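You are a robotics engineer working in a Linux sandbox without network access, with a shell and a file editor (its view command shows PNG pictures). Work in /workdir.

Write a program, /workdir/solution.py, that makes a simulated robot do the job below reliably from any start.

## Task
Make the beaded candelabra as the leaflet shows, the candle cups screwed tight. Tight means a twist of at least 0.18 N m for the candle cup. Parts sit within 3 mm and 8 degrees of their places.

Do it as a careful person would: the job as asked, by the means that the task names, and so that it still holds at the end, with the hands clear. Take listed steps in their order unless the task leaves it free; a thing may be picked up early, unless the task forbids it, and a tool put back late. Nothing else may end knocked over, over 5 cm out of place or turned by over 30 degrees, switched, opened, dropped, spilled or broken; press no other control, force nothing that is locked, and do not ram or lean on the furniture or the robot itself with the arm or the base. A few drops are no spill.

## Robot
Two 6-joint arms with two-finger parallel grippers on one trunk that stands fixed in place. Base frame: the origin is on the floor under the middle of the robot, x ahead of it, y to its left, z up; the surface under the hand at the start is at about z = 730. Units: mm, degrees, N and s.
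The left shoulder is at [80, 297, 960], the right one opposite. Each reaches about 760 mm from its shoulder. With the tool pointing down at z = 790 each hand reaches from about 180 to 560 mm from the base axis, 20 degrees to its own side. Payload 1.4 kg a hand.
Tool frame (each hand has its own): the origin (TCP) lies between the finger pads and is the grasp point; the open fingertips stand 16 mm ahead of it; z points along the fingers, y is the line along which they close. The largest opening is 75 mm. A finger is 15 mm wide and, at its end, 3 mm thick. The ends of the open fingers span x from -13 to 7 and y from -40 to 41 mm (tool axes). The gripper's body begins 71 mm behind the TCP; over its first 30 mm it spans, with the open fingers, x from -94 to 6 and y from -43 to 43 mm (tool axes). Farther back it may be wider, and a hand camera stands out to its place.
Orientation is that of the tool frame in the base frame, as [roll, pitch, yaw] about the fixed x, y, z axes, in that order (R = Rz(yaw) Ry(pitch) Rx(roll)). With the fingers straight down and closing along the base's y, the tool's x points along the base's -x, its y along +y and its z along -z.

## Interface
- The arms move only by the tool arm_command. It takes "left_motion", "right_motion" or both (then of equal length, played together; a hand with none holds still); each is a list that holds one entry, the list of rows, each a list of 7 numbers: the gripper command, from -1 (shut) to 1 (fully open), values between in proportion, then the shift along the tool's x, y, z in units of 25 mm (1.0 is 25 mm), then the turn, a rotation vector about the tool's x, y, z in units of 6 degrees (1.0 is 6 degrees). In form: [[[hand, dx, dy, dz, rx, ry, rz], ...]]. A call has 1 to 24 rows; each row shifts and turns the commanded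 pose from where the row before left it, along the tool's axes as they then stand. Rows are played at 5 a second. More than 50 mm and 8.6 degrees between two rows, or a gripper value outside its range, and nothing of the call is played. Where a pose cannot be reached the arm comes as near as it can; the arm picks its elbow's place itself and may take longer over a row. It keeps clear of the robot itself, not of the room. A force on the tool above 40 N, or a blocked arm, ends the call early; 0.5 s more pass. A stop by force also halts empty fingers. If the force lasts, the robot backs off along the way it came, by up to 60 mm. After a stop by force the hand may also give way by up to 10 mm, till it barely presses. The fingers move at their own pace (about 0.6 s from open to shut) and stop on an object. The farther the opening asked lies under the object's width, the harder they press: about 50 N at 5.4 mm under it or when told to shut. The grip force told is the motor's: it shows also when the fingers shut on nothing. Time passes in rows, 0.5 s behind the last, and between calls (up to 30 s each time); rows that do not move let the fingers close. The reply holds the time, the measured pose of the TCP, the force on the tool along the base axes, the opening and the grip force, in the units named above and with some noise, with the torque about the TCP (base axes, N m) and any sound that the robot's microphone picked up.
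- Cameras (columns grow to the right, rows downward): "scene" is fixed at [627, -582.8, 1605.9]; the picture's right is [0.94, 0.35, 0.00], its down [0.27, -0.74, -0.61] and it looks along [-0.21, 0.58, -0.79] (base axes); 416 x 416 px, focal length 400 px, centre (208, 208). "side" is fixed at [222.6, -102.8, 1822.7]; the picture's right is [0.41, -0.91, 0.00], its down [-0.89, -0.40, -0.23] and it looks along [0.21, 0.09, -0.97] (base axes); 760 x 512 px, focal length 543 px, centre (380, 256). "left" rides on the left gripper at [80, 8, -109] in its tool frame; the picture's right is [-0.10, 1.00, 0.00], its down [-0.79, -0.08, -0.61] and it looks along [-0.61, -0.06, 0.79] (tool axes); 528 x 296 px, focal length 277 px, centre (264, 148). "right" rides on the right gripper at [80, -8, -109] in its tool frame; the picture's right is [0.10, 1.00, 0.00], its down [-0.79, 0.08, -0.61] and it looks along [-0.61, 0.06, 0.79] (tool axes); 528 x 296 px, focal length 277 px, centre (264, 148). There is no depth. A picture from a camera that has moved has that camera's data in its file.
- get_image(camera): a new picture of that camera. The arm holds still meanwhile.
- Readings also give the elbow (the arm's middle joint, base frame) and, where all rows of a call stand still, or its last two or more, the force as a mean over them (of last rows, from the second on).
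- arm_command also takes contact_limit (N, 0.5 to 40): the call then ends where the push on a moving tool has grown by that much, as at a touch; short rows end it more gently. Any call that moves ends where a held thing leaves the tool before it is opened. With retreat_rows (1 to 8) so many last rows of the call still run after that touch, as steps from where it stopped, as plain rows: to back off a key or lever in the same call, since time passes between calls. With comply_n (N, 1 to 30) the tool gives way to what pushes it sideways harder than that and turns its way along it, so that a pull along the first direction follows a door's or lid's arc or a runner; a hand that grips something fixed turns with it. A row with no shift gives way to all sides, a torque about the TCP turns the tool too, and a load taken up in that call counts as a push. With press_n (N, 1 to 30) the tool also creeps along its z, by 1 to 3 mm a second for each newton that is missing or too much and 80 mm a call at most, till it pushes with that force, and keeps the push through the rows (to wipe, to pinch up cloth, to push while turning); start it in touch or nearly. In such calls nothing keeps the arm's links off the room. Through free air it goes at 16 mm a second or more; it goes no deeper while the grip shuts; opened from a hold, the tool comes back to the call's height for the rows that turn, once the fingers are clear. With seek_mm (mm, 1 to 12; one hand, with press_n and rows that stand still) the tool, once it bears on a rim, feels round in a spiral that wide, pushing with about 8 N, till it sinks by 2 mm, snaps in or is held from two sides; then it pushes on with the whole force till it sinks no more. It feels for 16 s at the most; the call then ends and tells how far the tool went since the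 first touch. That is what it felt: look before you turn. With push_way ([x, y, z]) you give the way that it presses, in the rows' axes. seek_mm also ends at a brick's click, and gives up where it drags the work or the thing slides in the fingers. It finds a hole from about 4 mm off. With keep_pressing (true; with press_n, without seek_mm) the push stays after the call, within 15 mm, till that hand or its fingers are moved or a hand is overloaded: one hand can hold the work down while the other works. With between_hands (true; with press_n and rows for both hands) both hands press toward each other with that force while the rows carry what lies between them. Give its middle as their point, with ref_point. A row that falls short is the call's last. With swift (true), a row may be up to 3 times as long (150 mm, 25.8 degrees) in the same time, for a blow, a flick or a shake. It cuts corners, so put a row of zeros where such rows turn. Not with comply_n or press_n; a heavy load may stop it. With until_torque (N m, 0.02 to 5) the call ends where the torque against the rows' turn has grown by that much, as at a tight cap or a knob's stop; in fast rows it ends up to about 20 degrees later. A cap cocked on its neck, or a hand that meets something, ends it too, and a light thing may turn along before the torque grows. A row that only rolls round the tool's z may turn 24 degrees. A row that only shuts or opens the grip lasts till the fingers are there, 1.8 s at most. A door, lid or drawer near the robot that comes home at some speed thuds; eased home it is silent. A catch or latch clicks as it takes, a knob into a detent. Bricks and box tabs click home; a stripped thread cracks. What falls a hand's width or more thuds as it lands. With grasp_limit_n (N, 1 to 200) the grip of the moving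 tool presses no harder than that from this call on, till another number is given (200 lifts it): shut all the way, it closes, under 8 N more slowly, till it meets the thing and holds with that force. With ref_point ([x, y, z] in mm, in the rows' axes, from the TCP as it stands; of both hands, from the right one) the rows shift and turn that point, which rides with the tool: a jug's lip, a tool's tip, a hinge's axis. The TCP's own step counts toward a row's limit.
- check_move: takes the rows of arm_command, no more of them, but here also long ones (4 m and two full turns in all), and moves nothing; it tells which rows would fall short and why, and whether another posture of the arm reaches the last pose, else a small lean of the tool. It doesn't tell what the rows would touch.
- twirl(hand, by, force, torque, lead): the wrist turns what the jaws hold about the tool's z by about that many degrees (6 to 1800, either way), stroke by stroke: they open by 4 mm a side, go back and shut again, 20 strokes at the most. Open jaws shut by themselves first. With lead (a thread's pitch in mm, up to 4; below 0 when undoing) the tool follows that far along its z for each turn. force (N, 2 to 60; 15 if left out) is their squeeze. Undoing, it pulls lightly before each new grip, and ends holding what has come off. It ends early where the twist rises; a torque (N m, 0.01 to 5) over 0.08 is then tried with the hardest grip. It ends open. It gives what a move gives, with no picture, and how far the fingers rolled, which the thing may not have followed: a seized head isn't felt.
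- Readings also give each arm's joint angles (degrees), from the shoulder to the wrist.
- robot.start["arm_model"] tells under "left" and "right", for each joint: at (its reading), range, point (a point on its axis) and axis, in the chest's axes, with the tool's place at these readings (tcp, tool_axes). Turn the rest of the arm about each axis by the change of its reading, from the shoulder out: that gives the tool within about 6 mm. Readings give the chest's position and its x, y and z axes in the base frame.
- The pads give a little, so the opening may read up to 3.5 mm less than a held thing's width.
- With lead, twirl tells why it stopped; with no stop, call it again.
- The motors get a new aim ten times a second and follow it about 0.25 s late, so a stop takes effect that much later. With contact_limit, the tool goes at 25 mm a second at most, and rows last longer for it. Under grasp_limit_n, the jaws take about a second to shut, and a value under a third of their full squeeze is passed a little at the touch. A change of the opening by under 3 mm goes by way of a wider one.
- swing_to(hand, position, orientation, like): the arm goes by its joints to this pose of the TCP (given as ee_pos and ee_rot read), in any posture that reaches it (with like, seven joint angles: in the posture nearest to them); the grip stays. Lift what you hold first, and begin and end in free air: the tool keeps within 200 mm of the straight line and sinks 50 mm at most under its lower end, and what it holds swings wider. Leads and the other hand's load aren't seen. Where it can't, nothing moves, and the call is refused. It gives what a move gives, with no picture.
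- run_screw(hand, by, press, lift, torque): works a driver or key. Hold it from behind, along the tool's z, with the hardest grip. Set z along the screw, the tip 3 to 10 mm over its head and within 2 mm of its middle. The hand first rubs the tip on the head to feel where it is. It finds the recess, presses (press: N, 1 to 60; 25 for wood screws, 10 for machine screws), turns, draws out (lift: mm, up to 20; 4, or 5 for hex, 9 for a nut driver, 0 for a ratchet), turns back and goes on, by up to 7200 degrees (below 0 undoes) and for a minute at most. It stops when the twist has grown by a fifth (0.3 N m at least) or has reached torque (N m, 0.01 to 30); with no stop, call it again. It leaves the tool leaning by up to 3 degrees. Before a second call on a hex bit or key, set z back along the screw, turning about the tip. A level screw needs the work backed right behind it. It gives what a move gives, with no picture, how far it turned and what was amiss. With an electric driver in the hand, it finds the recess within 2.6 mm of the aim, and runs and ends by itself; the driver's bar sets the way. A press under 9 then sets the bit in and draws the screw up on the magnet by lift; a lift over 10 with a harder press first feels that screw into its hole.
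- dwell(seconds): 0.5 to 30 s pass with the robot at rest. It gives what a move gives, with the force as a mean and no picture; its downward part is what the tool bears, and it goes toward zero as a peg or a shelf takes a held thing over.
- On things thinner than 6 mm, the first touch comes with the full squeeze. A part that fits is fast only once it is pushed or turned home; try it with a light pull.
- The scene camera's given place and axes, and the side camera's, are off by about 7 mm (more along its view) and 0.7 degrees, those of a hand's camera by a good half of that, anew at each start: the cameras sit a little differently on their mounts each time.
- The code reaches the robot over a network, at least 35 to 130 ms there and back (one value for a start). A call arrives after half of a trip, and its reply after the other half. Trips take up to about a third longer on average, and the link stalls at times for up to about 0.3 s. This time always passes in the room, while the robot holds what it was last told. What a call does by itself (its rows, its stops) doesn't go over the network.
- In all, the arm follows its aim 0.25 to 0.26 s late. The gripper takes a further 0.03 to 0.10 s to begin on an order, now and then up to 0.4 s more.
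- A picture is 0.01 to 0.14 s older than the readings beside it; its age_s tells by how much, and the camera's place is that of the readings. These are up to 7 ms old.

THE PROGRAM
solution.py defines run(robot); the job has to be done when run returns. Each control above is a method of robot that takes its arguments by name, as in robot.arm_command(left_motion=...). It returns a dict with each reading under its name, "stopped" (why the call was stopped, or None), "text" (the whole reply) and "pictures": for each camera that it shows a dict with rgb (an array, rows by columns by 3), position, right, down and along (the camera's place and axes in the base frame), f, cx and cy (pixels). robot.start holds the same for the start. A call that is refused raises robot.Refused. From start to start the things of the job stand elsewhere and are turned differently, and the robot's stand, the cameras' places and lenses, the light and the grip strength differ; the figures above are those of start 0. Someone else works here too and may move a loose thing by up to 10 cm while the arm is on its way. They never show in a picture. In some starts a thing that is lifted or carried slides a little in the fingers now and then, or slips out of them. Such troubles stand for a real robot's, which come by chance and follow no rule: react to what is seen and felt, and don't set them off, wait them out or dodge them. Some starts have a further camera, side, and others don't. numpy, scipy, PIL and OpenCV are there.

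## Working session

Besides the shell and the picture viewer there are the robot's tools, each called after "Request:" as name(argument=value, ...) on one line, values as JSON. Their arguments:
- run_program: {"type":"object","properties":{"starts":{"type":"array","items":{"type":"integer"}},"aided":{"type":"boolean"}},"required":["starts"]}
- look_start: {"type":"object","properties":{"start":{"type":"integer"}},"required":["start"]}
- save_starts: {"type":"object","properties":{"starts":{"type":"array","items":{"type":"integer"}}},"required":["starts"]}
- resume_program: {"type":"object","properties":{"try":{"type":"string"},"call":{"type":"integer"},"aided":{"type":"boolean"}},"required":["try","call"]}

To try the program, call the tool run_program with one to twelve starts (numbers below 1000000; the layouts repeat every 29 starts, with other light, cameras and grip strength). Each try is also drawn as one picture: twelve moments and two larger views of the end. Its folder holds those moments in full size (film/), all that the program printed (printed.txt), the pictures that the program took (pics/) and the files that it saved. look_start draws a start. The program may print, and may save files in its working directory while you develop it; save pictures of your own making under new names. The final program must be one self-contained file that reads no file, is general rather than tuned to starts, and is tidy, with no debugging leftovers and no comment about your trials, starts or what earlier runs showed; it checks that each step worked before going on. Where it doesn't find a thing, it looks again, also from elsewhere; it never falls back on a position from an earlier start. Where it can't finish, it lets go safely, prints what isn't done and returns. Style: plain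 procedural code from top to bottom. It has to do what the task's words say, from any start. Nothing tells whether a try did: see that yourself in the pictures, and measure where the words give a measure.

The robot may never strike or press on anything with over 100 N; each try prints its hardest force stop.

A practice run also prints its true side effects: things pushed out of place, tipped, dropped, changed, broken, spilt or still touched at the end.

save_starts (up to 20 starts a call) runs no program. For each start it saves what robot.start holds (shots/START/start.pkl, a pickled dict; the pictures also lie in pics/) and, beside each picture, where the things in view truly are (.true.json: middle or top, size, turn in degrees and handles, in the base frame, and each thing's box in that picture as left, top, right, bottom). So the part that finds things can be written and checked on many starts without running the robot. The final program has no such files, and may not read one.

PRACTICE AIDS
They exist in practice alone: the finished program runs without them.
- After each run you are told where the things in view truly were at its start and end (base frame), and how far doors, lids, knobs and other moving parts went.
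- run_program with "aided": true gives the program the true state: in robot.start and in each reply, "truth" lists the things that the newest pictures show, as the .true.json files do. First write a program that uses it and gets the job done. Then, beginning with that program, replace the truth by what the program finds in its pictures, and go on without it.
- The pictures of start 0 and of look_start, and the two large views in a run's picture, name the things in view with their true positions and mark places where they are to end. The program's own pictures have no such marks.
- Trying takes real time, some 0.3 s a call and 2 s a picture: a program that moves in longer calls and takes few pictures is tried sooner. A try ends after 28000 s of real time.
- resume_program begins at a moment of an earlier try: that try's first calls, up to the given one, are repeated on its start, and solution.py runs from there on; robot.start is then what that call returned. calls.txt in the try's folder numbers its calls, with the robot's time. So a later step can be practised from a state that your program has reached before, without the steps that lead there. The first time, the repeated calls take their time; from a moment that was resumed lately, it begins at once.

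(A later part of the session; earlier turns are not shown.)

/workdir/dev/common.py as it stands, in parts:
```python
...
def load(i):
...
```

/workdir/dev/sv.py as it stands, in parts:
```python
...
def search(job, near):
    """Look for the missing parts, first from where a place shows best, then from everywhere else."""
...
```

```bash
cd /workdir && cat dev/cal.py dev/dbg.py
```

```text
# ---------------------------------------------------------------- finding the base and the parts

NEEDED = {"blue": 3, "green": 1, "red": 2, "orange": 3, "white": 3, "dish": 3, "cup": 3}
TABLE, TRAY_TOP, RIM_TOP, BASE_TOP, COLLAR_TOP = 730.0, 739.0, 744.0, 757.0, 760.0
TRAY, BASE = np.array([136.0, 300]), np.array([37.0, 114])
ROD_SPACING, ROD_RADIUS = 78.0, 3.0
ROD_TIP = {-1: 831.5, 0: 897.5, 1: 831.5}
GRID = np.stack(np.meshgrid(np.arange(220, 850, 3.0), np.arange(-580, 580, 3.0), [0], indexing="ij"), -1)[:, :, 0]


def on_base(base, points):
    """Points of the candelabra's own frame (heights as they are) in the robot's; base is x, y and yaw."""
    return np.asarray(points) @ about(2, base[2]).T + [base[0], base[1], 0]


def off_base(base, points):
    return (points - [base[0], base[1], 0]) @ about(2, base[2])


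def rod_point(base, rod, height):
    return on_base(base, [0, rod * ROD_SPACING, height])


def ground(job, places):
    """Height of what lies under places, and the distance to the nearest step in it."""
    tray = (np.abs(off_base(job.tray, places)[..., :2]) - TRAY).max(-1)
    slab = (np.abs(off_base(job.base, places)[..., :2]) - BASE).max(-1)
    return np.where(slab < 0, BASE_TOP, np.where(tray < 0, TRAY_TOP, TABLE)), np.minimum(abs(tray), abs(slab))


def from_above(views, colour, height):
    """The table as these views show it from above: a grid at this height, and the likeness to a colour on it."""
    grid = GRID + np.multiply.outer(height, UP)
    total, weight = np.zeros(grid.shape[:2], np.float32), np.full(grid.shape[:2], 1e-3, np.float32)
    for view in views:
        pixels = project(view.camera, grid)
        distance = np.linalg.norm(grid - view.camera[0], axis=-1)
        seen = sample(view.free, pixels) * np.minimum(250 / distance, 1.3) ** 4 * (distance < 520)
        total += seen * sample(likeness(view.tone, colour), pixels)
        weight += seen
    return grid, total / weight


def ring_mean(image, inner, outer):
    """Mean of a grid's values from inner to outer mm round each of its places."""
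    radius = 3 * np.hypot(*np.mgrid[-7:8, -7:8])
    ring = (radius >= inner) & (radius < outer)
    return cv2.filter2D(image, -1, ring / ring.sum())


def guesses(views, kind, floor):
    """Places of a kind of part, the likeliest first: a blob of its colour, or for a white bead a pale ring."""
    form = SHAPES[kind]
    if kind == "white":
        grid, pale = from_above(views, "pale", floor + 2 * form.half)
        blob = ring_mean(pale, 5, 10) - np.maximum(pale, ring_mean(pale, 13, 19))
        grid, least = grid - form.half * UP, 0.003
    else:
        grid, colour = from_above(views, form.colour, floor + form.half)
        blob = cv2.GaussianBlur(colour, (0, 0), form.radius / 5) - cv2.GaussianBlur(colour, (0, 0), form.radius / 2)
        least = 0.06
    peaks = (blob == cv2.dilate(blob, np.ones((9, 9)))) & (blob > least)
    return grid[peaks][np.argsort(-blob[peaks])]


def fuse(sightings, guess, spread):
    """The place that several sightings and a guess agree on."""
    total = np.diag(1 / np.square(spread))
    pull = total @ guess
    for s in sightings:
        weight = np.linalg.inv(4 * np.linalg.inv(s.information + 1e-4 * np.eye(3)) + 0.5 * np.eye(3))
        total, pull = total + weight, pull + weight @ s.centre
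    return np.linalg.solve(total, pull)


def examine(views, kind, guess, axis=UP, reach=12, slack=6):
    """A part of this kind as the views show it within reach mm of a guess whose height is good to slack mm."""
    centre = guess
    for radius in (reach, 3):
        seen = [sighting(view, kind, centre, axis, radius)
                for view in views if np.linalg.norm(centre - view.camera[0]) < 520]
        seen = sorted((s for s in seen if s), key=lambda s: -s.score)
        if not seen:
            return None
        good = [s for s in seen if s.score > 0.7 * seen[0].score] or seen[:1]
        centre = fuse(good, guess, [50, 50, slack])
    score = np.mean([s.score for s in seen[:len(seen) // 2 + 1]])
    return SimpleNamespace(kind=kind, centre=centre, axis=axis, sightings=good, score=score, slack=5, rod=None,
                           failures=0)


def identify(job, views, kind, guess, reach=12):
    """A part resting near a guess: upright if it clearly looks so, else in the lie that fits best."""
    floor, step = ground(job, guess)
    at_step = step < SHAPES[kind].radius + 5

    def resting(place, axis, radius):
        middle = np.append(place[:2], floor + rest_height(kind, axis))
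        return examine(views, kind, middle, axis, radius, 4 if at_step else 0.5)

    upright = resting(guess, UP, reach)
    if upright is None or upright.score < 0.25:
        return None
    brass = SHAPES[kind].colour == "brass"
    leans = [20] * bool(at_step) + {"blue": [45, 68], "green": [45, 68], "red": [45]}.get(kind, [])
    axes = [turn(lean * way) @ UP for lean in leans for way in CIRCLE[::4]]
    axes += list(CIRCLE[:48 if brass else 24:2]) + [-UP] * brass
    views = [s.view for s in upright.sightings[:3]]
    others = [resting(upright.centre, axis, 6) for axis in axes]
    best = max((part for part in others if part), key=lambda part: part.score, default=upright)
    again = resting(upright.centre, UP, 6) or upright
    return best if best.score > again.score + 0.05 else upright


def find_base(views):
    """Place and yaw of the slate base, or None."""
    grid, slate = from_above(views, "slate", BASE_TOP)
    brass = cv2.GaussianBlur(from_above(views, "brass", COLLAR_TOP)[1], (0, 0), 2)
    pad = np.mgrid[-48:49, -48:49].transpose(1, 2, 0) * 3.0
    best = (0, None)
    for yaw in range(-30, 31, 3):
        local = pad @ about(2, yaw)[:2, :2]
        rods = sum(np.linalg.norm(local - [0, rod * ROD_SPACING], axis=-1) < 7 for rod in ROD_TIP)
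        slab = (np.abs(local) < BASE).all(-1)
        score = cv2.filter2D(slate, -1, slab / slab.sum()) + cv2.filter2D(brass, -1, rods / rods.sum())
        if score.max() > best[0]:
            best = (score.max(), np.append(grid.reshape(-1, 3)[score.argmax(), :2], yaw))
    return best[1] if best[0] > 0.7 else None


def find_leaflet(views, base):
    """Front, right and left end of the leaflet's foot in the candelabra's frame; if unseen, all behind the tray."""
    grid, white = from_above(views, "white", TABLE + 3)
    local = off_base(base, grid)
    paper = (white > 0.55) & (local[..., 0] > TRAY[0]) & (np.abs(local[..., 1]) < TRAY[1] + 100)
    paper = cv2.morphologyEx(paper.astype(np.uint8), cv2.MORPH_OPEN, np.ones((3, 3)))
    count, labels, stats, _ = cv2.connectedComponentsWithStats(paper)
    if count < 2 or stats[1:, cv2.CC_STAT_AREA].max() < 300:
        return np.array([TRAY[0] + 20, -TRAY[1] / 2, TRAY[1] / 2])
    sheet = local[labels == 1 + stats[1:, cv2.CC_STAT_AREA].argmax()]
    foot = sheet[sheet[:, 0] < sheet[:, 0].min() + 45]
    return np.array([foot[:, 0].min(), foot[:, 1].min(), foot[:, 1].max()])


def vacant(job, place):
    """Whether a further part could lie here: off the leaflet, the rods and the known parts."""
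    x, y, _ = off_base(job.tray, place)
    front, right, left = job.leaflet
    taken = [part.centre for part in job.parts] + [rod_point(job.base, rod, 0) for rod in ROD_TIP]
    return not (x > front and right < y < left) and all(np.hypot(*(place - other)[:2]) > 19 for other in taken)


def letdowns(job, place):
    """How often the hand has come here for a part in vain."""
    return sum(np.linalg.norm(place - other) < 12 for other in job.letdowns)


def find_parts(job, views, wanted, any_lie=False):
    """Add to the job's loose parts up to the wanted numbers of each kind, the surest first."""
    floor, found = ground(job, GRID)[0], []
    for kind, count in wanted.items():
        places = [guess for guess in guesses(views, kind, floor)[:60] if vacant(job, guess)]
        for guess in places[:count + {"white": 16, "dish": 9, "cup": 9}.get(kind, 3)]:
            part = identify(job, views, kind, guess) if any_lie else examine(views, kind, guess)
            if part:
                part.score -= 0.15 * letdowns(job, part.centre) + 0.1 * (len(part.sightings) == 1)
                found += [part] * bool(part.score > 0.5)
    wanted = dict(wanted)
    for part in sorted(found, key=lambda part: -part.score):
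        if wanted[part.kind] and vacant(job, part.centre):
            job.parts.append(part)
            wanted[part.kind] -= 1


# ---------------------------------------------------------------- calibration

FINGERTIP = np.array([6.0, 1, 15])
FINGER_RIM = np.array([[6, 12.5, -28], [6, 7, -10], [6, 2, 15], [6, 0, 15], [-5, 0, 15], [-25, 0, -13]], float)


def find_fingertips(arm, views):
    """Pixels of the two open fingertips, which stand still while all behind them blurs."""
    still = np.mean([view.rgb for view in views], 0).astype(np.float32)
    view = SimpleNamespace(camera=hand_camera(arm), slopes=slopes_of(cv2.GaussianBlur(still, (0, 0), 0.7)),
                           free=np.ones(still.shape[:2], np.float32))
    tips = []
    for side in (1, -1):
        points, ways = along_polygon(finger_points(FINGER_RIM, 75, side), 60)
        pixels, normals = drawn(view.camera, points, ways)
        tip = finger_points(FINGERTIP, 75, side)
        shifts = shifts_within(28)
        move = shifted(view, tip, shifts[np.argmax(edge_score(view, pixels[:, None] + shifts, normals))]) - tip
        across = view.camera[1].T[:2]
        step = fit_edges(view, points + move, ways, slides(points, across), [3, 3])[0]
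        tips.append(project(view.camera, tip + move + step @ across))
    return np.array(tips)


def adjust(arms, marks, base=None):
    """Fit both arms' errors, the marks' places and the base to all sightings of the marks."""
    seen = [(index, s) for index, mark in enumerate(marks) for s in mark.sightings]
    loose = np.array([mark.rod is None for mark in marks], bool)
    start = np.array([mark.centre for mark in marks]).reshape(-1, 3)
    slack = np.array([[100, 100, mark.slack] for mark in marks]).reshape(-1, 3)[loose]
    fixed = np.array([[0, mark.rod * ROD_SPACING, mark.centre[2]] for mark in marks if mark.rod is not None])
    tips = np.array([finger_points(FINGERTIP, 75, side) for side in (1, -1)])
    own = [[(index, s) for index, s in seen if s.view.arm is arm] for arm in arms]
    data = [(np.array([index for index, _ in rows], int), np.array([s.view.q for _, s in rows]).reshape(-1, 6),
             np.array([s.pixel for _, s in rows]).reshape(-1, 2)) for rows in own]
    count = len(SPREAD) * len(arms)

    def unpack(x):
        places = start.copy()
        places[loose] += x[count + 3:].reshape(-1, 3)
        if len(fixed):
            places[~loose] = on_base(base + x[count:count + 3], fixed)
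        return x[:count].reshape(len(arms), -1) * SPREAD + USUAL, places

    def misfit(x):
        errors, places = unpack(x)
        pixels = []
        for arm, error, (index, q, pixel) in zip(arms, errors, data):
            mount = (arm.mount[0] + error[20:23], arm.mount[1] @ turn(error[23:26]))
            pixels.append(2 * (project(mount, tips) - arm.tips))
            if len(index):
                p, R = camera_pose(arm, q, error)
                local = np.einsum("ni,nij->nj", places[index] - p, R)
                pixels.append(local[:, :2] / local[:, 2:] * FOCAL + PRINCIPAL - pixel)
        pixels = np.concatenate(pixels).ravel()
        return np.concatenate([pixels / (1 + pixels ** 2 / 2) ** 0.3, x[:count], x[count:count + 3] / 100,
                               (x[count + 3:].reshape(-1, 3) / slack).ravel()])

    first = np.concatenate([(arm.errors - USUAL) / SPREAD for arm in arms] + [np.zeros(3 + 3 * loose.sum())])
    x = least_squares(misfit, first, ftol=1e-4, max_nfev=25).x
    errors, places = unpack(x)
    for arm, error in zip(arms, errors):
        arm.errors = error
    for mark, place in zip(marks, places):
        mark.centre = place
    return None if base is None else base + x[count:count + 3]


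def align_wrist(arm, sightings):
    """Search for the wrist's zeros at which this arm's views agree best on where the beads lie."""
    q = np.array([s.view.q for s in sightings])
    ways = np.array([np.append((s.pixel - PRINCIPAL) / FOCAL, 1) for s in sightings])
    heights = np.array([735 + SHAPES[s.kind].half for s in sightings])
    pairs = np.array([[a.kind == b.kind and a.view is not b.view for a in sightings] for b in sightings])

    def agreement(errors):
        p, R = camera_pose(arm, q, errors)
        way = np.einsum("nij,nj->ni", R, ways)
        places = p + way * ((heights - p[:, 2]) / way[:, 2])[:, None]
        return (pairs / (1 + ((places[:, None] - places) ** 2).sum(-1) / 64)).sum()

    grid = itertools.product(range(-10, 11, 2), range(-6, 7, 2), range(-8, 9, 2))
    arm.errors = max((np.r_[arm.errors[:3], zeros, arm.errors[6:]] for zeros in grid), key=agreement)


def gather(sightings, gap):
    """Group sightings of one kind that point to the same place."""
    marks = []
    for s in sorted(sightings, key=lambda s: -s.information.trace()):
        place = on_level(s.view.camera, s.pixel, 735 + SHAPES[s.kind].half)
        near = [m for m in marks if m.kind == s.kind and np.linalg.norm(m.centre - place) < gap]
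        if not near:
            marks.append(SimpleNamespace(kind=s.kind, centre=place, sightings=[s], slack=5, rod=None))
        elif all(other.view is not s.view for other in near[0].sightings):
            near[0].sightings.append(s)
    return [mark for mark in marks if len(mark.sightings) > 1]


def calibrate(job, views):
    """Learn both arms' errors from their views of the table, and where everything is. False if the base isn't seen."""
    def refit(marks, base=None):
        base = adjust(job.arms, marks, base)
        for view in views:
            settle_view(view)
        return base

    for arm in job.arms:
        arm.tips = find_fingertips(arm, [view for view in views if view.arm is arm])
    refit([])
    beads = [sighting(view, kind, guess, reach=7) for view in views for kind in ("blue", "green", "red", "orange")
             for guess in guesses([view], kind, 735)[:4]]
    beads = [s for s in beads if s and s.score > 0.6]
    for arm in job.arms:
        own = [s for s in beads if s.view.arm is arm]
        if own:
            align_wrist(arm, own)
    for view in views:
        settle_view(view)
    for gap in (25, 15):
        refit(gather(beads, gap))
    base = find_base(views)
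    collars = [] if base is None else [examine(views, "collar", rod_point(base, rod, COLLAR_TOP - 1.5)) for rod in ROD_TIP]
    if not collars or not all(collar and collar.score > 0.4 for collar in collars):
        return False
    for rod, collar in zip(ROD_TIP, collars):
        collar.rod, collar.centre[2] = rod, COLLAR_TOP - 1.5
    job.base, job.tray, job.leaflet, job.parts = base, base, find_leaflet(views, base), []
    find_parts(job, views, NEEDED)
    sure = [part for part in job.parts if part.score > 0.7]
    for part in sure:
        height, step = ground(job, part.centre)
        if step > SHAPES[part.kind].radius + 5:
            part.centre[2], part.slack = height + SHAPES[part.kind].half, 0.5
    job.base = job.tray = refit(sure + collars, base)
    return True


# ======== development logging
import pickle,sys,time,traceback,copy
np.set_printoptions(precision=1,suppress=True,linewidth=220,sign=' ')
LOG=[];CALLS=[];FILE=open('out.txt','w');STATE=SimpleNamespace(t=0,job=None,n=0,truth=None)
NAME={'blue':'blue','gree':'green','red ':'red','oran':'orange','whit':'white','drip':'dish','cand':'cup'}
def say(*a): print(f'{STATE.t:6.1f} #{STATE.n}',*a,file=FILE,flush=True)
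class Spy:
    def __init__(s,robot): s.robot=robot;s.start=robot.start;s.Refused=robot.Refused
    def arm_command(s,**k):
        r=s.robot.arm_command(**k);STATE.t=r['time'];STATE.n+=1
        extra=[l for l in r['text'].split('\n') if not l.startswith(('left','right','time','chest','stopped'))]
        if extra: say('TEXT',extra)
        return r
    def get_image(s,**k):
        r=s.robot.get_image(**k);STATE.n+=1;STATE.truth=r.get('truth');STATE.pic=r['pictures'][k['camera']];return r
def true_of(kind,c):
    T=[x for x in STATE.truth or [] if NAME.get(x['name'][:4])==kind]
    x=min(T,key=lambda x:np.linalg.norm(x['centre']-c),default=None)
    return '' if x is None or np.linalg.norm(x['centre']-c)>40 else f"err {c-x['centre']} tilt {x['tilt']}"
def snap(job):
    if job is None or not hasattr(job,'parts'): return None
    return dict(base=job.base,tray=job.tray,leaflet=job.leaflet,stacks=copy.deepcopy(job.stacks),held=copy.deepcopy(job.held),parts=[(p.kind,p.centre.copy(),p.axis.copy()) for p in job.parts])
def wrap(name,after):
    f=globals()[name]
    def g(*a,**k):
        r=f(*a,**k);after(r,*a,**k);return r
    globals()[name]=g
def caller(): 
    f=sys._getframe(1);o=[]
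    while f: 
        if f.f_code.co_name not in('g','<lambda>','a_play','a_view','line','swing','follow','<genexpr>','<listcomp>'): o.append(f.f_code.co_name)
        f=f.f_back
    return '<'.join(o[:2])
def a_play(r,arm,poses,**k):
    n=arm.name;CALLS.append(dict(who=caller(),name=n,aim=inverse(arm,*arm.aim),goal=inverse(arm,*poses[-1]) if poses else None,q=joints_now(arm),F=arm.reply[n+'_wrist_force'],M=arm.reply[n+'_moment'],w=width(arm),t=STATE.t,stop=r,k=k))
    if r: say('  stop',caller(),r[:95],'p',pose_now(arm)[0],'F',arm.reply[n+'_wrist_force'],'w',width(arm))
def a_view(v,arm):
    LOG.append(dict(who=caller(),name=arm.name,pic={k:(cv2.imencode('.png',x)[1] if k=='rgb' else x) for k,x in STATE.pic.items()},w=v.opening,errors=arm.errors,truth=STATE.truth,job=snap(STATE.job),t=STATE.t));v.index=len(LOG)-1
def a_cal(r,job,views):
    STATE.job=job;say('calibrated',r,snap(job) and (job.base,job.leaflet,missing(job),[(p.kind,round(float(p.score),2)) for p in job.parts[-3:]]));[say('  ',a.errors) for a in job.arms]
def a_plan(w,job,kind,*rod):
    say('PLAN',w.part.kind if w else (kind if rod else len(kind)),rod,w and f'{w.arm.name} {w.part.centre} h{w.heading:.0f} t{w.tilt} lift {w.lift} cost {w.cost:.1f} onto {w.onto and round(w.onto.heading)}')
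def a_look(r,job,arm,part): say(f' look v{len(LOG)-1}',r and f'{r.score:.2f} moved {r.centre-part.centre} axis {r.axis} {true_of(r.kind,r.centre)}')
def a_take(r,job,way): say(' take',r and f'{r.centre} w {width(way.arm)}')
def a_held(r,view,held):
    p,R=view.tool;say(f' held v{view.index} {r:.2f}',held.centre,'lean',np.degrees((R@held.axis)[:2]),true_of(held.kind,p+R@held.centre))
def a_rod(r,job,view,rod,covers):
    d=r[0]-rod_point(job.base,rod,ROD_TIP[rod]);say(f' rod {r[1]:.2f}',d,'hl',d@about(2,heading_of(view.tool[1])));STATE.tip=r[0]
def a_feel(r,arm,kind,foot,tip,probe):
    p,R=pose_now(arm);say(f' FEEL {kind} {bool(r)}',(p+R@foot-tip)@about(2,heading_of(R)),'F',arm.reply[arm.name+'_wrist_force'])
def a_turn(r,arm,place,heading,tilt,offset,pace=8,**k):
    if k: p,R=pose_now(arm);say(f' stroke t{tilt} to {heading:.0f} at {heading_of(R):.0f}',p+about(2,heading_of(R))@offset-place,'F',arm.reply[arm.name+'_wrist_force'],'M',arm.reply[arm.name+'_moment'],width(arm))
def a_seen(r,job,view,kind,rod): say(f' seen v{view.index} {(match(view,kind,rod_point(job.base,rod,seat_height(job,kind,rod)+(r or 0))) or [0])[0]:.2f}',r and round(r,1),true_of(kind,rod_point(job.base,rod,seat_height(job,kind,rod))))
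for n,f in dict(play=a_play,take_view=a_view,calibrate=a_cal,plan_direct=a_plan,plan_shift=a_plan,look_closely=a_look,take=a_take,see_held=a_held,see_rod=a_rod,feel_for_tip=a_feel,see_base=lambda r,job,view,covers=():say(f" base v{view.index} {r:.2f}",job.base,job.base-job.tray),turn_cup=a_turn,height_seen=a_seen,
    search=lambda r,job,near:say('SEARCHED',near,missing(job),[(p.kind,p.centre,p.axis,round(float(getattr(p,'score',0)),2)) for p in job.parts[-1:]]),
    plan_put=lambda r,job,arm,held:say('PUT',r and (r[0],round(heading_of(r[1])),r[1]@held.axis)),
    see_cup=lambda r,job,arm,rod,place:say(f' cup v{len(LOG)-1}',None if r is None else (r-rod_point(job.base,rod,seat_height(job,'cup',rod)),(r-place)@about(2,heading_of(arm.aim[1])))),
    tighten=lambda r,arm,*a:say('TIGHTEN',r,[c['M'][2] for c in CALLS[-10:] if c['who'].startswith('tighten')]),
    screw=lambda r,*a:say('SCREWED',r),fit_part=lambda r,job,kind,rod:say('== FIT',kind,rod,r,f'cpu {time.process_time():.0f}')).items(): wrap(n,f)
real_run=run
def run(robot):
    try: experiment(Spy(robot))
    except Exception: say(traceback.format_exc());print(traceback.format_exc()[-300:])
    finally: pickle.dump(dict(views=LOG,calls=CALLS,start={k:v for k,v in robot.start.items() if k!='truth'}),open('log.pkl','wb'));print('end',STATE.t,STATE.job and STATE.job.stacks)
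def experiment(robot): real_run(robot)
```

```bash
cd /workdir && ls runs | tail -14; for d in runs/014_*; do echo "== $d: feelFalse $(grep -c 'FEEL.*False' $d/out.txt) takeNone $(grep -c 'take None' $d/out.txt) searched $(grep -c SEARCHED $d/out.txt) put $(grep -c ' PUT' $d/out.txt) cupNone $(grep -c 'cup v[0-9]* None' $d/out.txt) seenNone $(grep -c 'seen v.* None' $d/out.txt)"; grep TIGHTEN $d/out.txt | cut -c1-140; done
```

```text
013_start5
013_start6
014_start40
014_start41
014_start42
014_start43
014_start44
014_start45
014_start46
014_start47
014_start48
014_start49
014_start50
014_start55
== runs/014_start40: feelFalse 0 takeNone 1 searched 1 put 0 cupNone 0 seenNone 0
 632.2 #449 TIGHTEN False [0.1, 0.2, 0.22, 0.21, 0.2, 0.19, 0.26, 0.28, 0.22, 0.33]
 646.1 #462 TIGHTEN True [0.26, 0.36]
 840.5 #578 TIGHTEN False [0.18, 0.2, 0.25, 0.27, 0.28, 0.21, 0.21, 0.26, 0.27, 0.28]
 856.4 #592 TIGHTEN True [0.3, 0.27, 0.36]
1114.8 #730 TIGHTEN False [0.13, 0.15, 0.12, 0.19, 0.23, 0.21, 0.2, 0.2, 0.22, 0.19]
1132.8 #746 TIGHTEN True [0.2, 0.25, 0.29, 0.29, 0.35]
== runs/014_start41: feelFalse 10 takeNone 2 searched 1 put 0 cupNone 0 seenNone 0
 709.9 #530 TIGHTEN True [0.12, 0.16, 0.19, 0.18, 0.26, 0.24, 0.29, 0.3, 0.36]
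 905.1 #644 TIGHTEN True [0.17, 0.22, 0.19, 0.24, 0.23, 0.26, 0.33]
1161.5 #782 TIGHTEN False [0.16, 0.17, 0.21, 0.17, 0.23, 0.19, 0.26, 0.28, 0.19, 0.27]
1176.8 #796 TIGHTEN True [0.23, 0.3, 0.35]
== runs/014_start42: feelFalse 2 takeNone 0 searched 0 put 0 cupNone 2 seenNone 0
 627.9 #446 TIGHTEN True [0.18, 0.17, 0.26, 0.19, 0.22, 0.26, 0.3, 0.31, 0.37]
 815.0 #558 TIGHTEN True [0.15, 0.15, 0.19, 0.16, 0.27, 0.23, 0.35]
1098.6 #721 TIGHTEN False [0.08, 0.17, 0.08, 0.15, 0.21, 0.16, 0.22, 0.22, 0.27, 0.28]
1124.0 #742 TIGHTEN True [0.29, 0.28, 0.39]
== runs/014_start43: feelFalse 2 takeNone 19 searched 1 put 0 cupNone 0 seenNone 0
== runs/014_start44: feelFalse 0 takeNone 18 searched 0 put 1 cupNone 0 seenNone 0
== runs/014_start45: feelFalse 3 takeNone 0 searched 0 put 1 cupNone 0 seenNone 0
 685.1 #479 TIGHTEN True [0.19, 0.19, 0.26, 0.24, 0.31, 0.29, 0.33, 0.36]
 878.1 #594 TIGHTEN False [0.16, 0.17, 0.17, 0.17, 0.2, 0.22, 0.21, 0.29, 0.29, 0.31]
 895.0 #609 TIGHTEN True [0.26, 0.28, 0.3, 0.35]
1147.6 #747 TIGHTEN False [0.13, 0.12, 0.2, 0.13, 0.19, 0.2, 0.23, 0.21, 0.26, 0.27]
1163.5 #761 TIGHTEN True [0.23, 0.3, 0.34]
== runs/014_start46: feelFalse 1 takeNone 0 searched 0 put 1 cupNone 0 seenNone 0
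 695.8 #482 TIGHTEN False [0.13, 0.13, 0.18, 0.21, 0.22, 0.25, 0.23, 0.27, 0.29, 0.31]
 710.4 #495 TIGHTEN True [0.3, 0.39]
 912.5 #613 TIGHTEN True [0.12, 0.16, 0.17, 0.17, 0.21, 0.36]
1175.1 #772 TIGHTEN True [0.15, 0.16, 0.17, 0.19, 0.19, 0.34]
== runs/014_start47: feelFalse 5 takeNone 1 searched 0 put 1 cupNone 3 seenNone 0
 692.9 #497 TIGHTEN True [0.13, 0.16, 0.22, 0.19, 0.19, 0.23, 0.33]
 886.4 #611 TIGHTEN False [0.09, 0.04, 0.04, 0.09, 0.26, 0.14, 0.15, 0.2, 0.2, 0.24]
 902.9 #626 TIGHTEN True [0.22, 0.29, 0.26, 0.33]
1187.1 #784 TIGHTEN False [0.08, 0.07, 0.13, 0.12, 0.12, 0.17, 0.18, 0.18, 0.2, 0.16]
1206.8 #802 TIGHTEN True [0.23, 0.2, 0.22, 0.27, 0.26, 0.3, 0.36]
== runs/014_start48: feelFalse 6 takeNone 3 searched 1 put 0 cupNone 0 seenNone 0
 744.4 #521 TIGHTEN True [0.16, 0.17, 0.23, 0.23, 0.28, 0.28, 0.32, 0.31, 0.42]
 958.1 #642 TIGHTEN True [0.11, 0.17, 0.18, 0.2, 0.24, 0.3, 0.28, 0.29, 0.21, 0.34]
1209.2 #779 TIGHTEN False [0.17, 0.16, 0.22, 0.24, 0.28, 0.24, 0.31, 0.32, 0.32, 0.29]
1223.6 #792 TIGHTEN True [0.29, 0.39]
== runs/014_start49: feelFalse 7 takeNone 0 searched 0 put 0 cupNone 0 seenNone 0
 698.0 #505 TIGHTEN False [0.16, 0.15, 0.12, 0.17, 0.17, 0.11, 0.19, 0.22, 0.25, 0.25]
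 713.2 #519 TIGHTEN True [0.25, 0.27, 0.33]
 894.3 #631 TIGHTEN True [0.17, 0.26, 0.25, 0.28, 0.33]
1136.8 #767 TIGHTEN False [0.13, 0.19, 0.18, 0.2, 0.21, 0.23, 0.23, 0.24, 0.28, 0.29]
1155.3 #784 TIGHTEN True [0.15, 0.16, 0.13, 0.31, 0.28, 0.37]
== runs/014_start50: feelFalse 0 takeNone 15 searched 1 put 1 cupNone 0 seenNone 0
== runs/014_start55: feelFalse 6 takeNone 2 searched 3 put 1 cupNone 0 seenNone 0
```

```bash
cd /workdir && for s in 41 49 48; do echo "=== $s"; grep -n -B3 'FEEL.*False' runs/014_start$s/out.txt | grep -v '^--' | grep -v 'stop' | cut -c1-170 | head -44; done
```

```text
=== 41
30- 133.7 #111  take [ 0.1 -0.   7.1] w 32.0
31- 137.6 #115  held v38 0.92 [ 0.  -0.  10.1] lean [ 1.5  0.4] err [-2.   0.2 -0.9] tilt 0
32- 137.6 #115  rod 0.62 [-0.9  0.3 -3. ] hl [-0.6  0.8 -3. ]
33: 143.7 #119  FEEL green False [10.7 -0.1 -2.9] F [1.2, 1.8, 0.7]
34- 146.1 #122  held v39 0.97 [-0.2 -0.3 10. ] lean [ 0.8  0.1] err [-2.3  1.2  0. ] tilt 1
35- 146.1 #122  rod 0.63 [-1.3  1.1 -2.3] hl [-0.4  1.7 -2.3]
36: 152.2 #126  FEEL green False [12.2 -0.9 -5.5] F [-2.0, -1.3, 0.5]
44- 181.5 #145  take [ 0.3 -0.  11.7] w 23.2
45- 186.1 #149  held v43 0.74 [-0.7  1.  11.6] lean [ 1.2 -0.4] err [-4.8  3.9  0.2] tilt 0
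46- 186.1 #149  rod 0.54 [ 0.2  0.1 -0.9] hl [ 0.1  0.1 -0.9]
47: 192.3 #153  FEEL white False [ 9.5 -0.4 -9.9] F [-2.0, 1.1, 0.4]
48- 194.6 #156  held v44 0.79 [-0.9  0.2 12.2] lean [ 2.8 -0.4] err [-4.7  2.8  1.2] tilt 0
49- 194.6 #156  rod 0.57 [-0.3 -0.6 -0.9] hl [-0.1 -0.7 -0.9]
51: 200.9 #160  FEEL white False [ 8.4 -0.3 -0. ] F [2.0, -0.1, -0.4]
52- 202.8 #163  held v45 0.75 [-1.3  0.8 12.6] lean [ 1.6 -0.8] err [-3.5  3.7  0.7] tilt 1
53- 202.8 #163  rod 0.55 [ 0.1  0.1 -0.6] hl [ 0.   0.1 -0.6]
55: 209.0 #167  FEEL white False [-3.6 -0.2 -1.1] F [-3.1, -0.1, 2.3]
56- 210.9 #170  held v46 0.77 [-1.5  1.  12.8] lean [ 1.5 -1.2] err [-4.3  1.7  0.1] tilt 1
57- 210.9 #170  rod 0.56 [-0.5 -1.4 -0.8] hl [ 0.  -1.5 -0.8]
58: 217.3 #174  FEEL white False [ 11.9   0.4 -11.4] F [-2.5, 1.8, -0.4]
59- 219.7 #177  held v47 0.76 [-1.6  0.5 13.2] lean [ 2.2 -1.4] err [-3.9  0.9  0. ] tilt 0
60- 219.7 #177  rod 0.57 [-0.6 -1.9 -0.7] hl [ 0.1 -1.9 -0.7]
62: 225.9 #181  FEEL white False [ 7.3  1.5  0.4] F [1.4, 0.0, 1.8]
63- 227.8 #184  held v48 0.75 [-1.8  0.1 13.7] lean [ 1.9 -0.6] err [-3.9  0.7  0.1] tilt 1
64- 227.8 #184  rod 0.56 [-0.4 -2.1 -1. ] hl [ 0.4 -2.2 -1. ]
66: 234.0 #188  FEEL white False [ 7.3 -1.6  0.7] F [1.0, -0.8, 0.6]
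148- 481.4 #381  rod 0.44 [-1.7 -0.5 -1.2] hl [-1.7  0.4 -1.2]
149- 481.4 #381  base v79 0.45 [526.9  44.1  -0.2] [-3.5 -2.5 -0.5]
150- 481.4 #381  rod 0.45 [ 1.1  1.1 -0.7] hl [ 1.5  0.4 -0.7]
151: 487.9 #385  FEEL dish False [10.9  0.  -2.1] F [-5.5, -3.5, 9.8]
152- 490.2 #388  held v80 1.09 [ 2.9 -0.5 15.9] lean [ 2.2  1.6] err [-3.9 -1.8  0.3] tilt 1
153- 490.2 #388  rod 0.45 [ 1.2  1.2  0.3] hl [ 1.7  0.4  0.3]
155: 496.9 #392  FEEL dish False [10.2 -0.2 -1.3] F [-1.5, -0.1, 0.2]
=== 49
79- 304.2 #234  take [ 5.3 -0.   9.9] w 19.7
80- 308.4 #238  held v54 0.84 [  5.3   0.3  11.5] lean [ 0.1 -0.3] err [-0.5  0.9 -1.6] tilt 0
81- 308.4 #238  rod 0.51 [-0.8 -0.  -1.4] hl [-0.7 -0.5 -1.4]
82: 314.5 #242  FEEL orange False [ 7.9  0.2 -2.1] F [-5.0, 5.1, 8.3]
107- 398.5 #304  held v64 0.98 [ 2.5 -0.9 13.4] lean [ 0.4  0.3] err [-6.1  2.3  0.4] tilt 0
108- 398.5 #304  rod 0.49 [-1.  -0.5 -1.6] hl [-0.6 -0.9 -1.6]
110: 405.0 #308  FEEL dish False [ 2.   0.4  1.5] F [-0.9, 0.6, 3.0]
111- 406.9 #311  held v65 0.96 [ 2.3 -0.9 13.8] lean [ 0.5  0.9] err [-5.8  0.6  1. ] tilt 0
112- 406.9 #311  rod 0.49 [-1.2 -1.3 -1.1] hl [-0.4 -1.8 -1.1]
114: 413.4 #315  FEEL dish False [ 3.9  0.5  1.1] F [-0.2, -1.5, 2.2]
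115- 415.1 #318  held v66 0.99 [ 2.6 -1.  13.8] lean [-0.9  0.6] err [-6.7 -0.1  1.5] tilt 1
116- 415.1 #318  rod 0.49 [-2.1 -2.5 -0.7] hl [-0.5 -3.2 -0.7]
118: 421.5 #322  FEEL dish False [ 1.   1.4  0.8] F [1.6, -0.6, 3.0]
119- 423.2 #325  held v67 0.97 [ 2.2 -0.6 14.6] lean [-1.6 -0.3] err [-5.9  0.4  0.5] tilt 1
120- 423.2 #325  rod 0.48 [-1.6 -2.  -0.7] hl [-0.4 -2.5 -0.7]
122: 429.6 #329  FEEL dish False [ 6.8  1.3  0.1] F [0.9, 0.0, 4.7]
123- 431.5 #332  held v68 0.99 [ 2.  -0.7 15. ] lean [-1.9 -0.7] err [-5.9 -1.   0.1] tilt 1
124- 431.5 #332  rod 0.49 [-1.8 -2.6 -0.7] hl [-0.3 -3.2 -0.7]
126: 437.7 #336  FEEL dish False [ 2.9  2.   0. ] F [-0.4, -0.2, 2.4]
127- 439.5 #339  held v69 1.00 [  0.5   0.4  16.7] lean [-1.9 -0.1] err [-2.8  0.3 -0.5] tilt 2
128- 439.5 #339  rod 0.48 [-1.2 -1.7 -0.5] hl [-0.2 -2.1 -0.5]
130: 445.8 #343  FEEL dish False [ 4.2 -2.1 -0.4] F [2.1, -1.9, 4.0]
=== 48
58- 265.7 #190  held v48 0.78 [  1.8   0.   14.1] lean [ 0.6  1.3] err [-1.1  0.4 -2.7] tilt 1
59- 265.7 #190  rod 0.59 [-1.2 -0.2 -2.9] hl [-1.   0.6 -2.9]
61: 272.3 #194  FEEL white False [-0.1  1.   0.1] F [-2.7, -4.4, 0.3]
62- 274.4 #197  held v49 0.80 [ 1.4 -0.  14.7] lean [ 1.5  2.4] err [-0.5  0.8 -1.7] tilt 1
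63- 274.4 #197  rod 0.64 [-1.3  0.2 -2. ] hl [-0.9  1.  -2. ]
65: 281.3 #201  FEEL white False [ 1.1  0.2 -1. ] F [-0.6, -0.8, 1.9]
122- 462.7 #335  held v71 1.00 [ 1.3 -0.6 14.1] lean [ 0.6  1.4] err [-4.3 -1.8  1. ] tilt 1
123- 462.7 #335  rod 0.50 [-0.8 -2.3 -0.3] hl [-0.1 -2.4 -0.3]
125: 469.3 #339  FEEL dish False [ 3.3  0.8  0.4] F [0.4, -0.2, 3.3]
126- 471.3 #342  held v72 1.02 [ 0.6 -0.3 14.9] lean [ 0.1  2.5] err [-3.4 -1.1  1.3] tilt 0
127- 471.3 #342  rod 0.47 [-0.5 -1.8  0.1] hl [ 0.  -1.9  0.1]
129: 477.9 #346  FEEL dish False [ 4.   0.6 -0.2] F [0.0, -0.5, 1.7]
138- 505.0 #368  held v76 1.08 [ 0.1 -0.1 12.5] lean [-0.5  0.8] err [-2.9  1.2  1.3] tilt 1
139- 505.0 #368  rod 0.47 [-1.1  0.4  0.1] hl [-1.1  0.3  0.1]
141: 511.7 #372  FEEL dish False [ 5.6 -0.7  0.1] F [-1.6, 1.1, 1.4]
150- 539.7 #395  held v80 1.05 [ 1.7 -0.3 14.8] lean [-0.2  0. ] err [-0.9  0.6 -0.4] tilt 0
151- 539.7 #395  rod 0.60 [-0.   0.5 -0.4] hl [-0.2  0.5 -0.4]
153: 546.2 #399  FEEL dish False [ 3.4  1.8 -0.6] F [-0.5, 0.3, 1.8]
```

```bash
cd /workdir && cat > dev/w21.py <<'E'
import glob,re,sys,numpy as np,collections
np.set_printoptions(precision=1,suppress=True,linewidth=200)
num=lambda s:np.array([float(x) for x in s.split()])
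D=collections.defaultdict(list)
for f in sorted(sum((glob.glob(f'/workdir/runs/{r}_*/out.txt') for r in sys.argv[1:]),[])):
    n=0
    for l in open(f):
        m=re.search(r'PLAN (\w+) \((.*),\) (\w+) \[(.*)\] h(\S+) t(\S+) .* onto (\S+)',l)
        if m: tilt=int(m[6]);rod=int(m[2]);arm=m[3];n=0
        m=re.search(r' take \[(.*)\]',l)
        if m: took=num(m[1]);first=None
        m=re.search(r' held v\d+ (\S+) \[(.*?)\] lean',l)
        if m and first is None: first=num(m[2])
        m=re.search(r'FEEL (\w+) (\w+) \[(.*?)\]',l)
        if m:
            n+=1
            if m[2]=='True': D[m[1]].append([n,tilt,*num(m[3]),*(first-took),rod])
for k,v in D.items():
    v=np.array(v);print(k,len(v),'tries',np.bincount(v[:,0].astype(int))[1:],'off mean',v[:,2:5].mean(0),'sd',v[:,2:5].std(0),'held-took',v[:,5:8].mean(0),v[:,5:8].std(0))
    print('   multi:',[(int(r[0]),int(r[1]),int(r[8]),r[2:5].tolist()) for r in v if r[0]>1])
E
python3 dev/w21.py 014
```

```text
blue 33 tries [33] off mean [ -0.6  -0.  -12.4] sd [0.8 0.8 1.3] held-took [-0.  -0.   0.4] [0.7 0.2 0.8]
   multi: []
green 12 tries [11  0  1] off mean [ -0.6  -0.1 -12.6] sd [1.  0.8 1.4] held-took [ 0.1 -0.   0. ] [0.8 0.2 1. ]
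   multi: [(3, 43, 0, [-2.7, -0.7, -11.2])]
white 34 tries [27  4  1  1  0  0  1] off mean [  0.   -0.1 -12.1] sd [1.3 0.5 1.1] held-took [-0.1  0.   0.4] [0.6 0.3 0.5]
   multi: [(7, 38, 1, [-4.0, -0.5, -10.0]), (2, 38, 0, [-0.6, 0.1, -11.7]), (2, 47, -1, [-1.5, 0.1, -12.0]), (2, 32, 0, [0.6, -0.3, -11.0]), (2, 32, -1, [1.0, -1.4, -13.1]), (3, 38, 0, [-1.2, 0.8, -9.3]), (4, 43, -1, [3.7, -0.3, -10.8])]
orange 30 tries [24  4  2] off mean [ -0.4   0.3 -12.1] sd [0.9 0.6 1.3] held-took [-0.2  0.   0.3] [0.7 0.2 0.7]
   multi: [(2, 38, 1, [-1.3, -0.2, -12.0]), (2, 32, -1, [-1.0, 0.2, -13.2]), (3, 32, 0, [-1.5, 0.7, -9.2]), (2, 38, 0, [-1.0, 0.9, -10.2]), (3, 43, -1, [-2.4, 0.9, -10.8]), (2, 47, 0, [-2.0, -0.3, -11.8])]
red 19 tries [17  2] off mean [ -0.4  -0.  -12.3] sd [0.9 0.7 1.5] held-took [ 0.2 -0.1 -0.3] [0.7 0.1 0.7]
   multi: [(2, 32, 0, [-1.8, 0.1, -15.1]), (2, 32, 0, [-2.7, -0.0, -13.1])]
dish 26 tries [20  3  2  0  0  0  1] off mean [ -0.4   0.1 -12. ] sd [1.  0.8 0.9] held-took [-0.6 -0.1  0.8] [0.6 0.3 0.7]
   multi: [(3, 43, -1, [-2.4, -0.8, -12.3]), (2, 47, -1, [-0.9, 1.1, -12.0]), (3, 32, 1, [-2.1, 0.0, -12.1]), (2, 32, -1, [-1.7, 0.4, -12.4]), (2, 32, 0, [0.2, 1.6, -11.1]), (7, 32, 1, [-1.5, 0.0, -10.3])]
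cup 24 tries [22  2] off mean [-0.1  0.2 -7.7] sd [1.  0.6 0.9] held-took [-0.4  0.   0.5] [0.4 0.2 1.1]
   multi: [(2, 38, 0, [-1.5, -0.2, -7.6]), (2, 38, 0, [-1.7, 0.9, -4.5])]
```

```bash
cd /workdir && cat dev/t4.py && cat dev/common.py && python3 - <<'E'
import sys;sys.path.insert(0,'dev');import common,json,glob
for s in (3,32):
    for f in glob.glob(f'shots/{s}/pics/*scene*.true.json'):
        T=json.load(open(f))
        T=T if isinstance(T,list) else T.get('things',T)
        print(s,[(x['name'][:10],x.get('centre'),x.get('tilt')) for x in T if x.get('centre',[0])[0]>600])
E
```

```text
from off import *
exec(source('arm','mov','vis','cal','plan','sv','job'))
np.set_printoptions(precision=0,suppress=True,linewidth=200)
from multiprocessing import Pool
B=pickle.load(open('dev/bases.pkl','rb'))
def one(s):
    st,T=common.load(s);rob=SimpleNamespace(start=st);A=[make_arm(rob,n) for n in('left','right')]
    base=np.array([*B[s],0.]);P=[(NAME[x['name'][:4]],np.array(x['centre'])) for x in T]
    job=SimpleNamespace(arms=A,busy=None,base=base,tray=base,leaflet=np.array([165,-150,130]),stacks={r:[] for r in ROD_TIP},parts=[SimpleNamespace(kind=k,centre=c,axis=UP,failures=0) for k,c in P])
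    if s in S009: job.leaflet=pickle.load(open(f'runs/009_start{s}/cal.pkl','rb'))[3]
    o=[];t=time.time()
    for part in [p for p in job.parts if hemmed_in(job,p)]:
        w=plan_shift(job,[part]);o.append(f'HEMMED {part.kind} {off_base(base,part.centre)} {w and (w.tilt,w.lift,round(w.cost))}')
        if w:
            job.parts=[p for p in job.parts if p is not w.part];p,R=w.pose;held=SimpleNamespace(kind=part.kind,centre=(w.part.centre-p)@R,axis=UP@R,tilt=w.tilt)
            p,R=plan_put(job,w.arm,held);w.part.centre=p+R@held.centre;job.parts.append(w.part)
    for kind,rod in STEPS[:15+sum(p.kind=='cup' for p in job.parts)]:
        for n in range(3):
            w=plan_direct(job,kind,rod) or plan_shift(job,[p for p in job.parts if p.kind==kind])
            if w is None: o.append(f'NONE {kind} {[off_base(base,p.centre) for p in job.parts if p.kind==kind]}');break
            job.parts=[p for p in job.parts if p is not w.part];job.busy=w.arm
            if w.onto:
                if w.cost>6 or w.lift: o.append(f"{kind}{w.tilt}^{w.lift}/{w.cost:.0f}{off_base(base,w.part.centre)}")
                break
            p,R=w.pose;held=SimpleNamespace(kind=kind,centre=(w.part.centre-p)@R,axis=UP@R,tilt=w.tilt);o.append(f'[shift {kind} t{w.tilt}^{w.lift} {w.cost:.0f} {off_base(base,w.part.centre)}]')
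            p,R=plan_put(job,w.arm,held);w.part.centre=p+R@held.centre;job.parts.append(w.part)
        job.stacks[rod].append(kind)
    return f'{s} {B[s]} {time.time()-t:.0f}s '+' '.join(o)
for r in Pool(2).map(one,range(29)): print(r)
import json,pickle,numpy as np,cv2
def load(i):
    s=pickle.load(open(f'/workdir/shots/{i}/start.pkl','rb'))
    t={}
    for c in ['scene','side','left','right']:
        try:
            for x in json.load(open(f'/workdir/shots/{i}/pics/000_{c}.true.json'))['things']:
                t[(x['name'],tuple(x['centre']))]=x
        except FileNotFoundError: pass
    return s,list(t.values())
3 [('white disc', [702.0, -277.0, 736.0], 0), ('orange bar', [624.0, -8.0, 751.0], 0), ('white disc', [637.0, 99.0, 745.0], 0), ('red lanter', [612.0, -313.0, 740.0], 0), ('drip dish', [633.0, 163.0, 744.0], 0), ('orange bar', [794.0, -199.0, 742.0], 0)]
32 [('white disc', [702.0, -277.0, 736.0], 0), ('orange bar', [624.0, -8.0, 751.0], 0), ('white disc', [637.0, 99.0, 745.0], 0), ('red lanter', [612.0, -313.0, 740.0], 0), ('drip dish', [633.0, 163.0, 744.0], 0), ('orange bar', [794.0, -199.0, 742.0], 0)]
```

```bash
cd /workdir && ls shots/3/pics shots/32/pics && python3 - <<'E'
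import cv2,glob
ims=[cv2.imread(f) for f in ['shots/3/pics/000_scene.png','shots/32/pics/000_scene.png']]
import numpy as np
cv2.imwrite('pics/a.png',cv2.resize(np.hstack([cv2.resize(i,(416,416)) for i in ims]),None,fx=1.6,fy=1.6,interpolation=cv2.INTER_CUBIC))
E
```

```text
shots/3/pics:
000_left.json
000_left.png
000_left.true.json
000_right.json
000_right.png
000_right.true.json
000_scene.json
000_scene.png
000_scene.true.json
000_side.json
000_side.png
000_side.true.json

shots/32/pics:
000_left.json
000_left.png
000_left.true.json
000_right.json
000_right.png
000_right.true.json
000_scene.json
000_scene.png
000_scene.true.json
000_side.json
000_side.png
000_side.true.json
```

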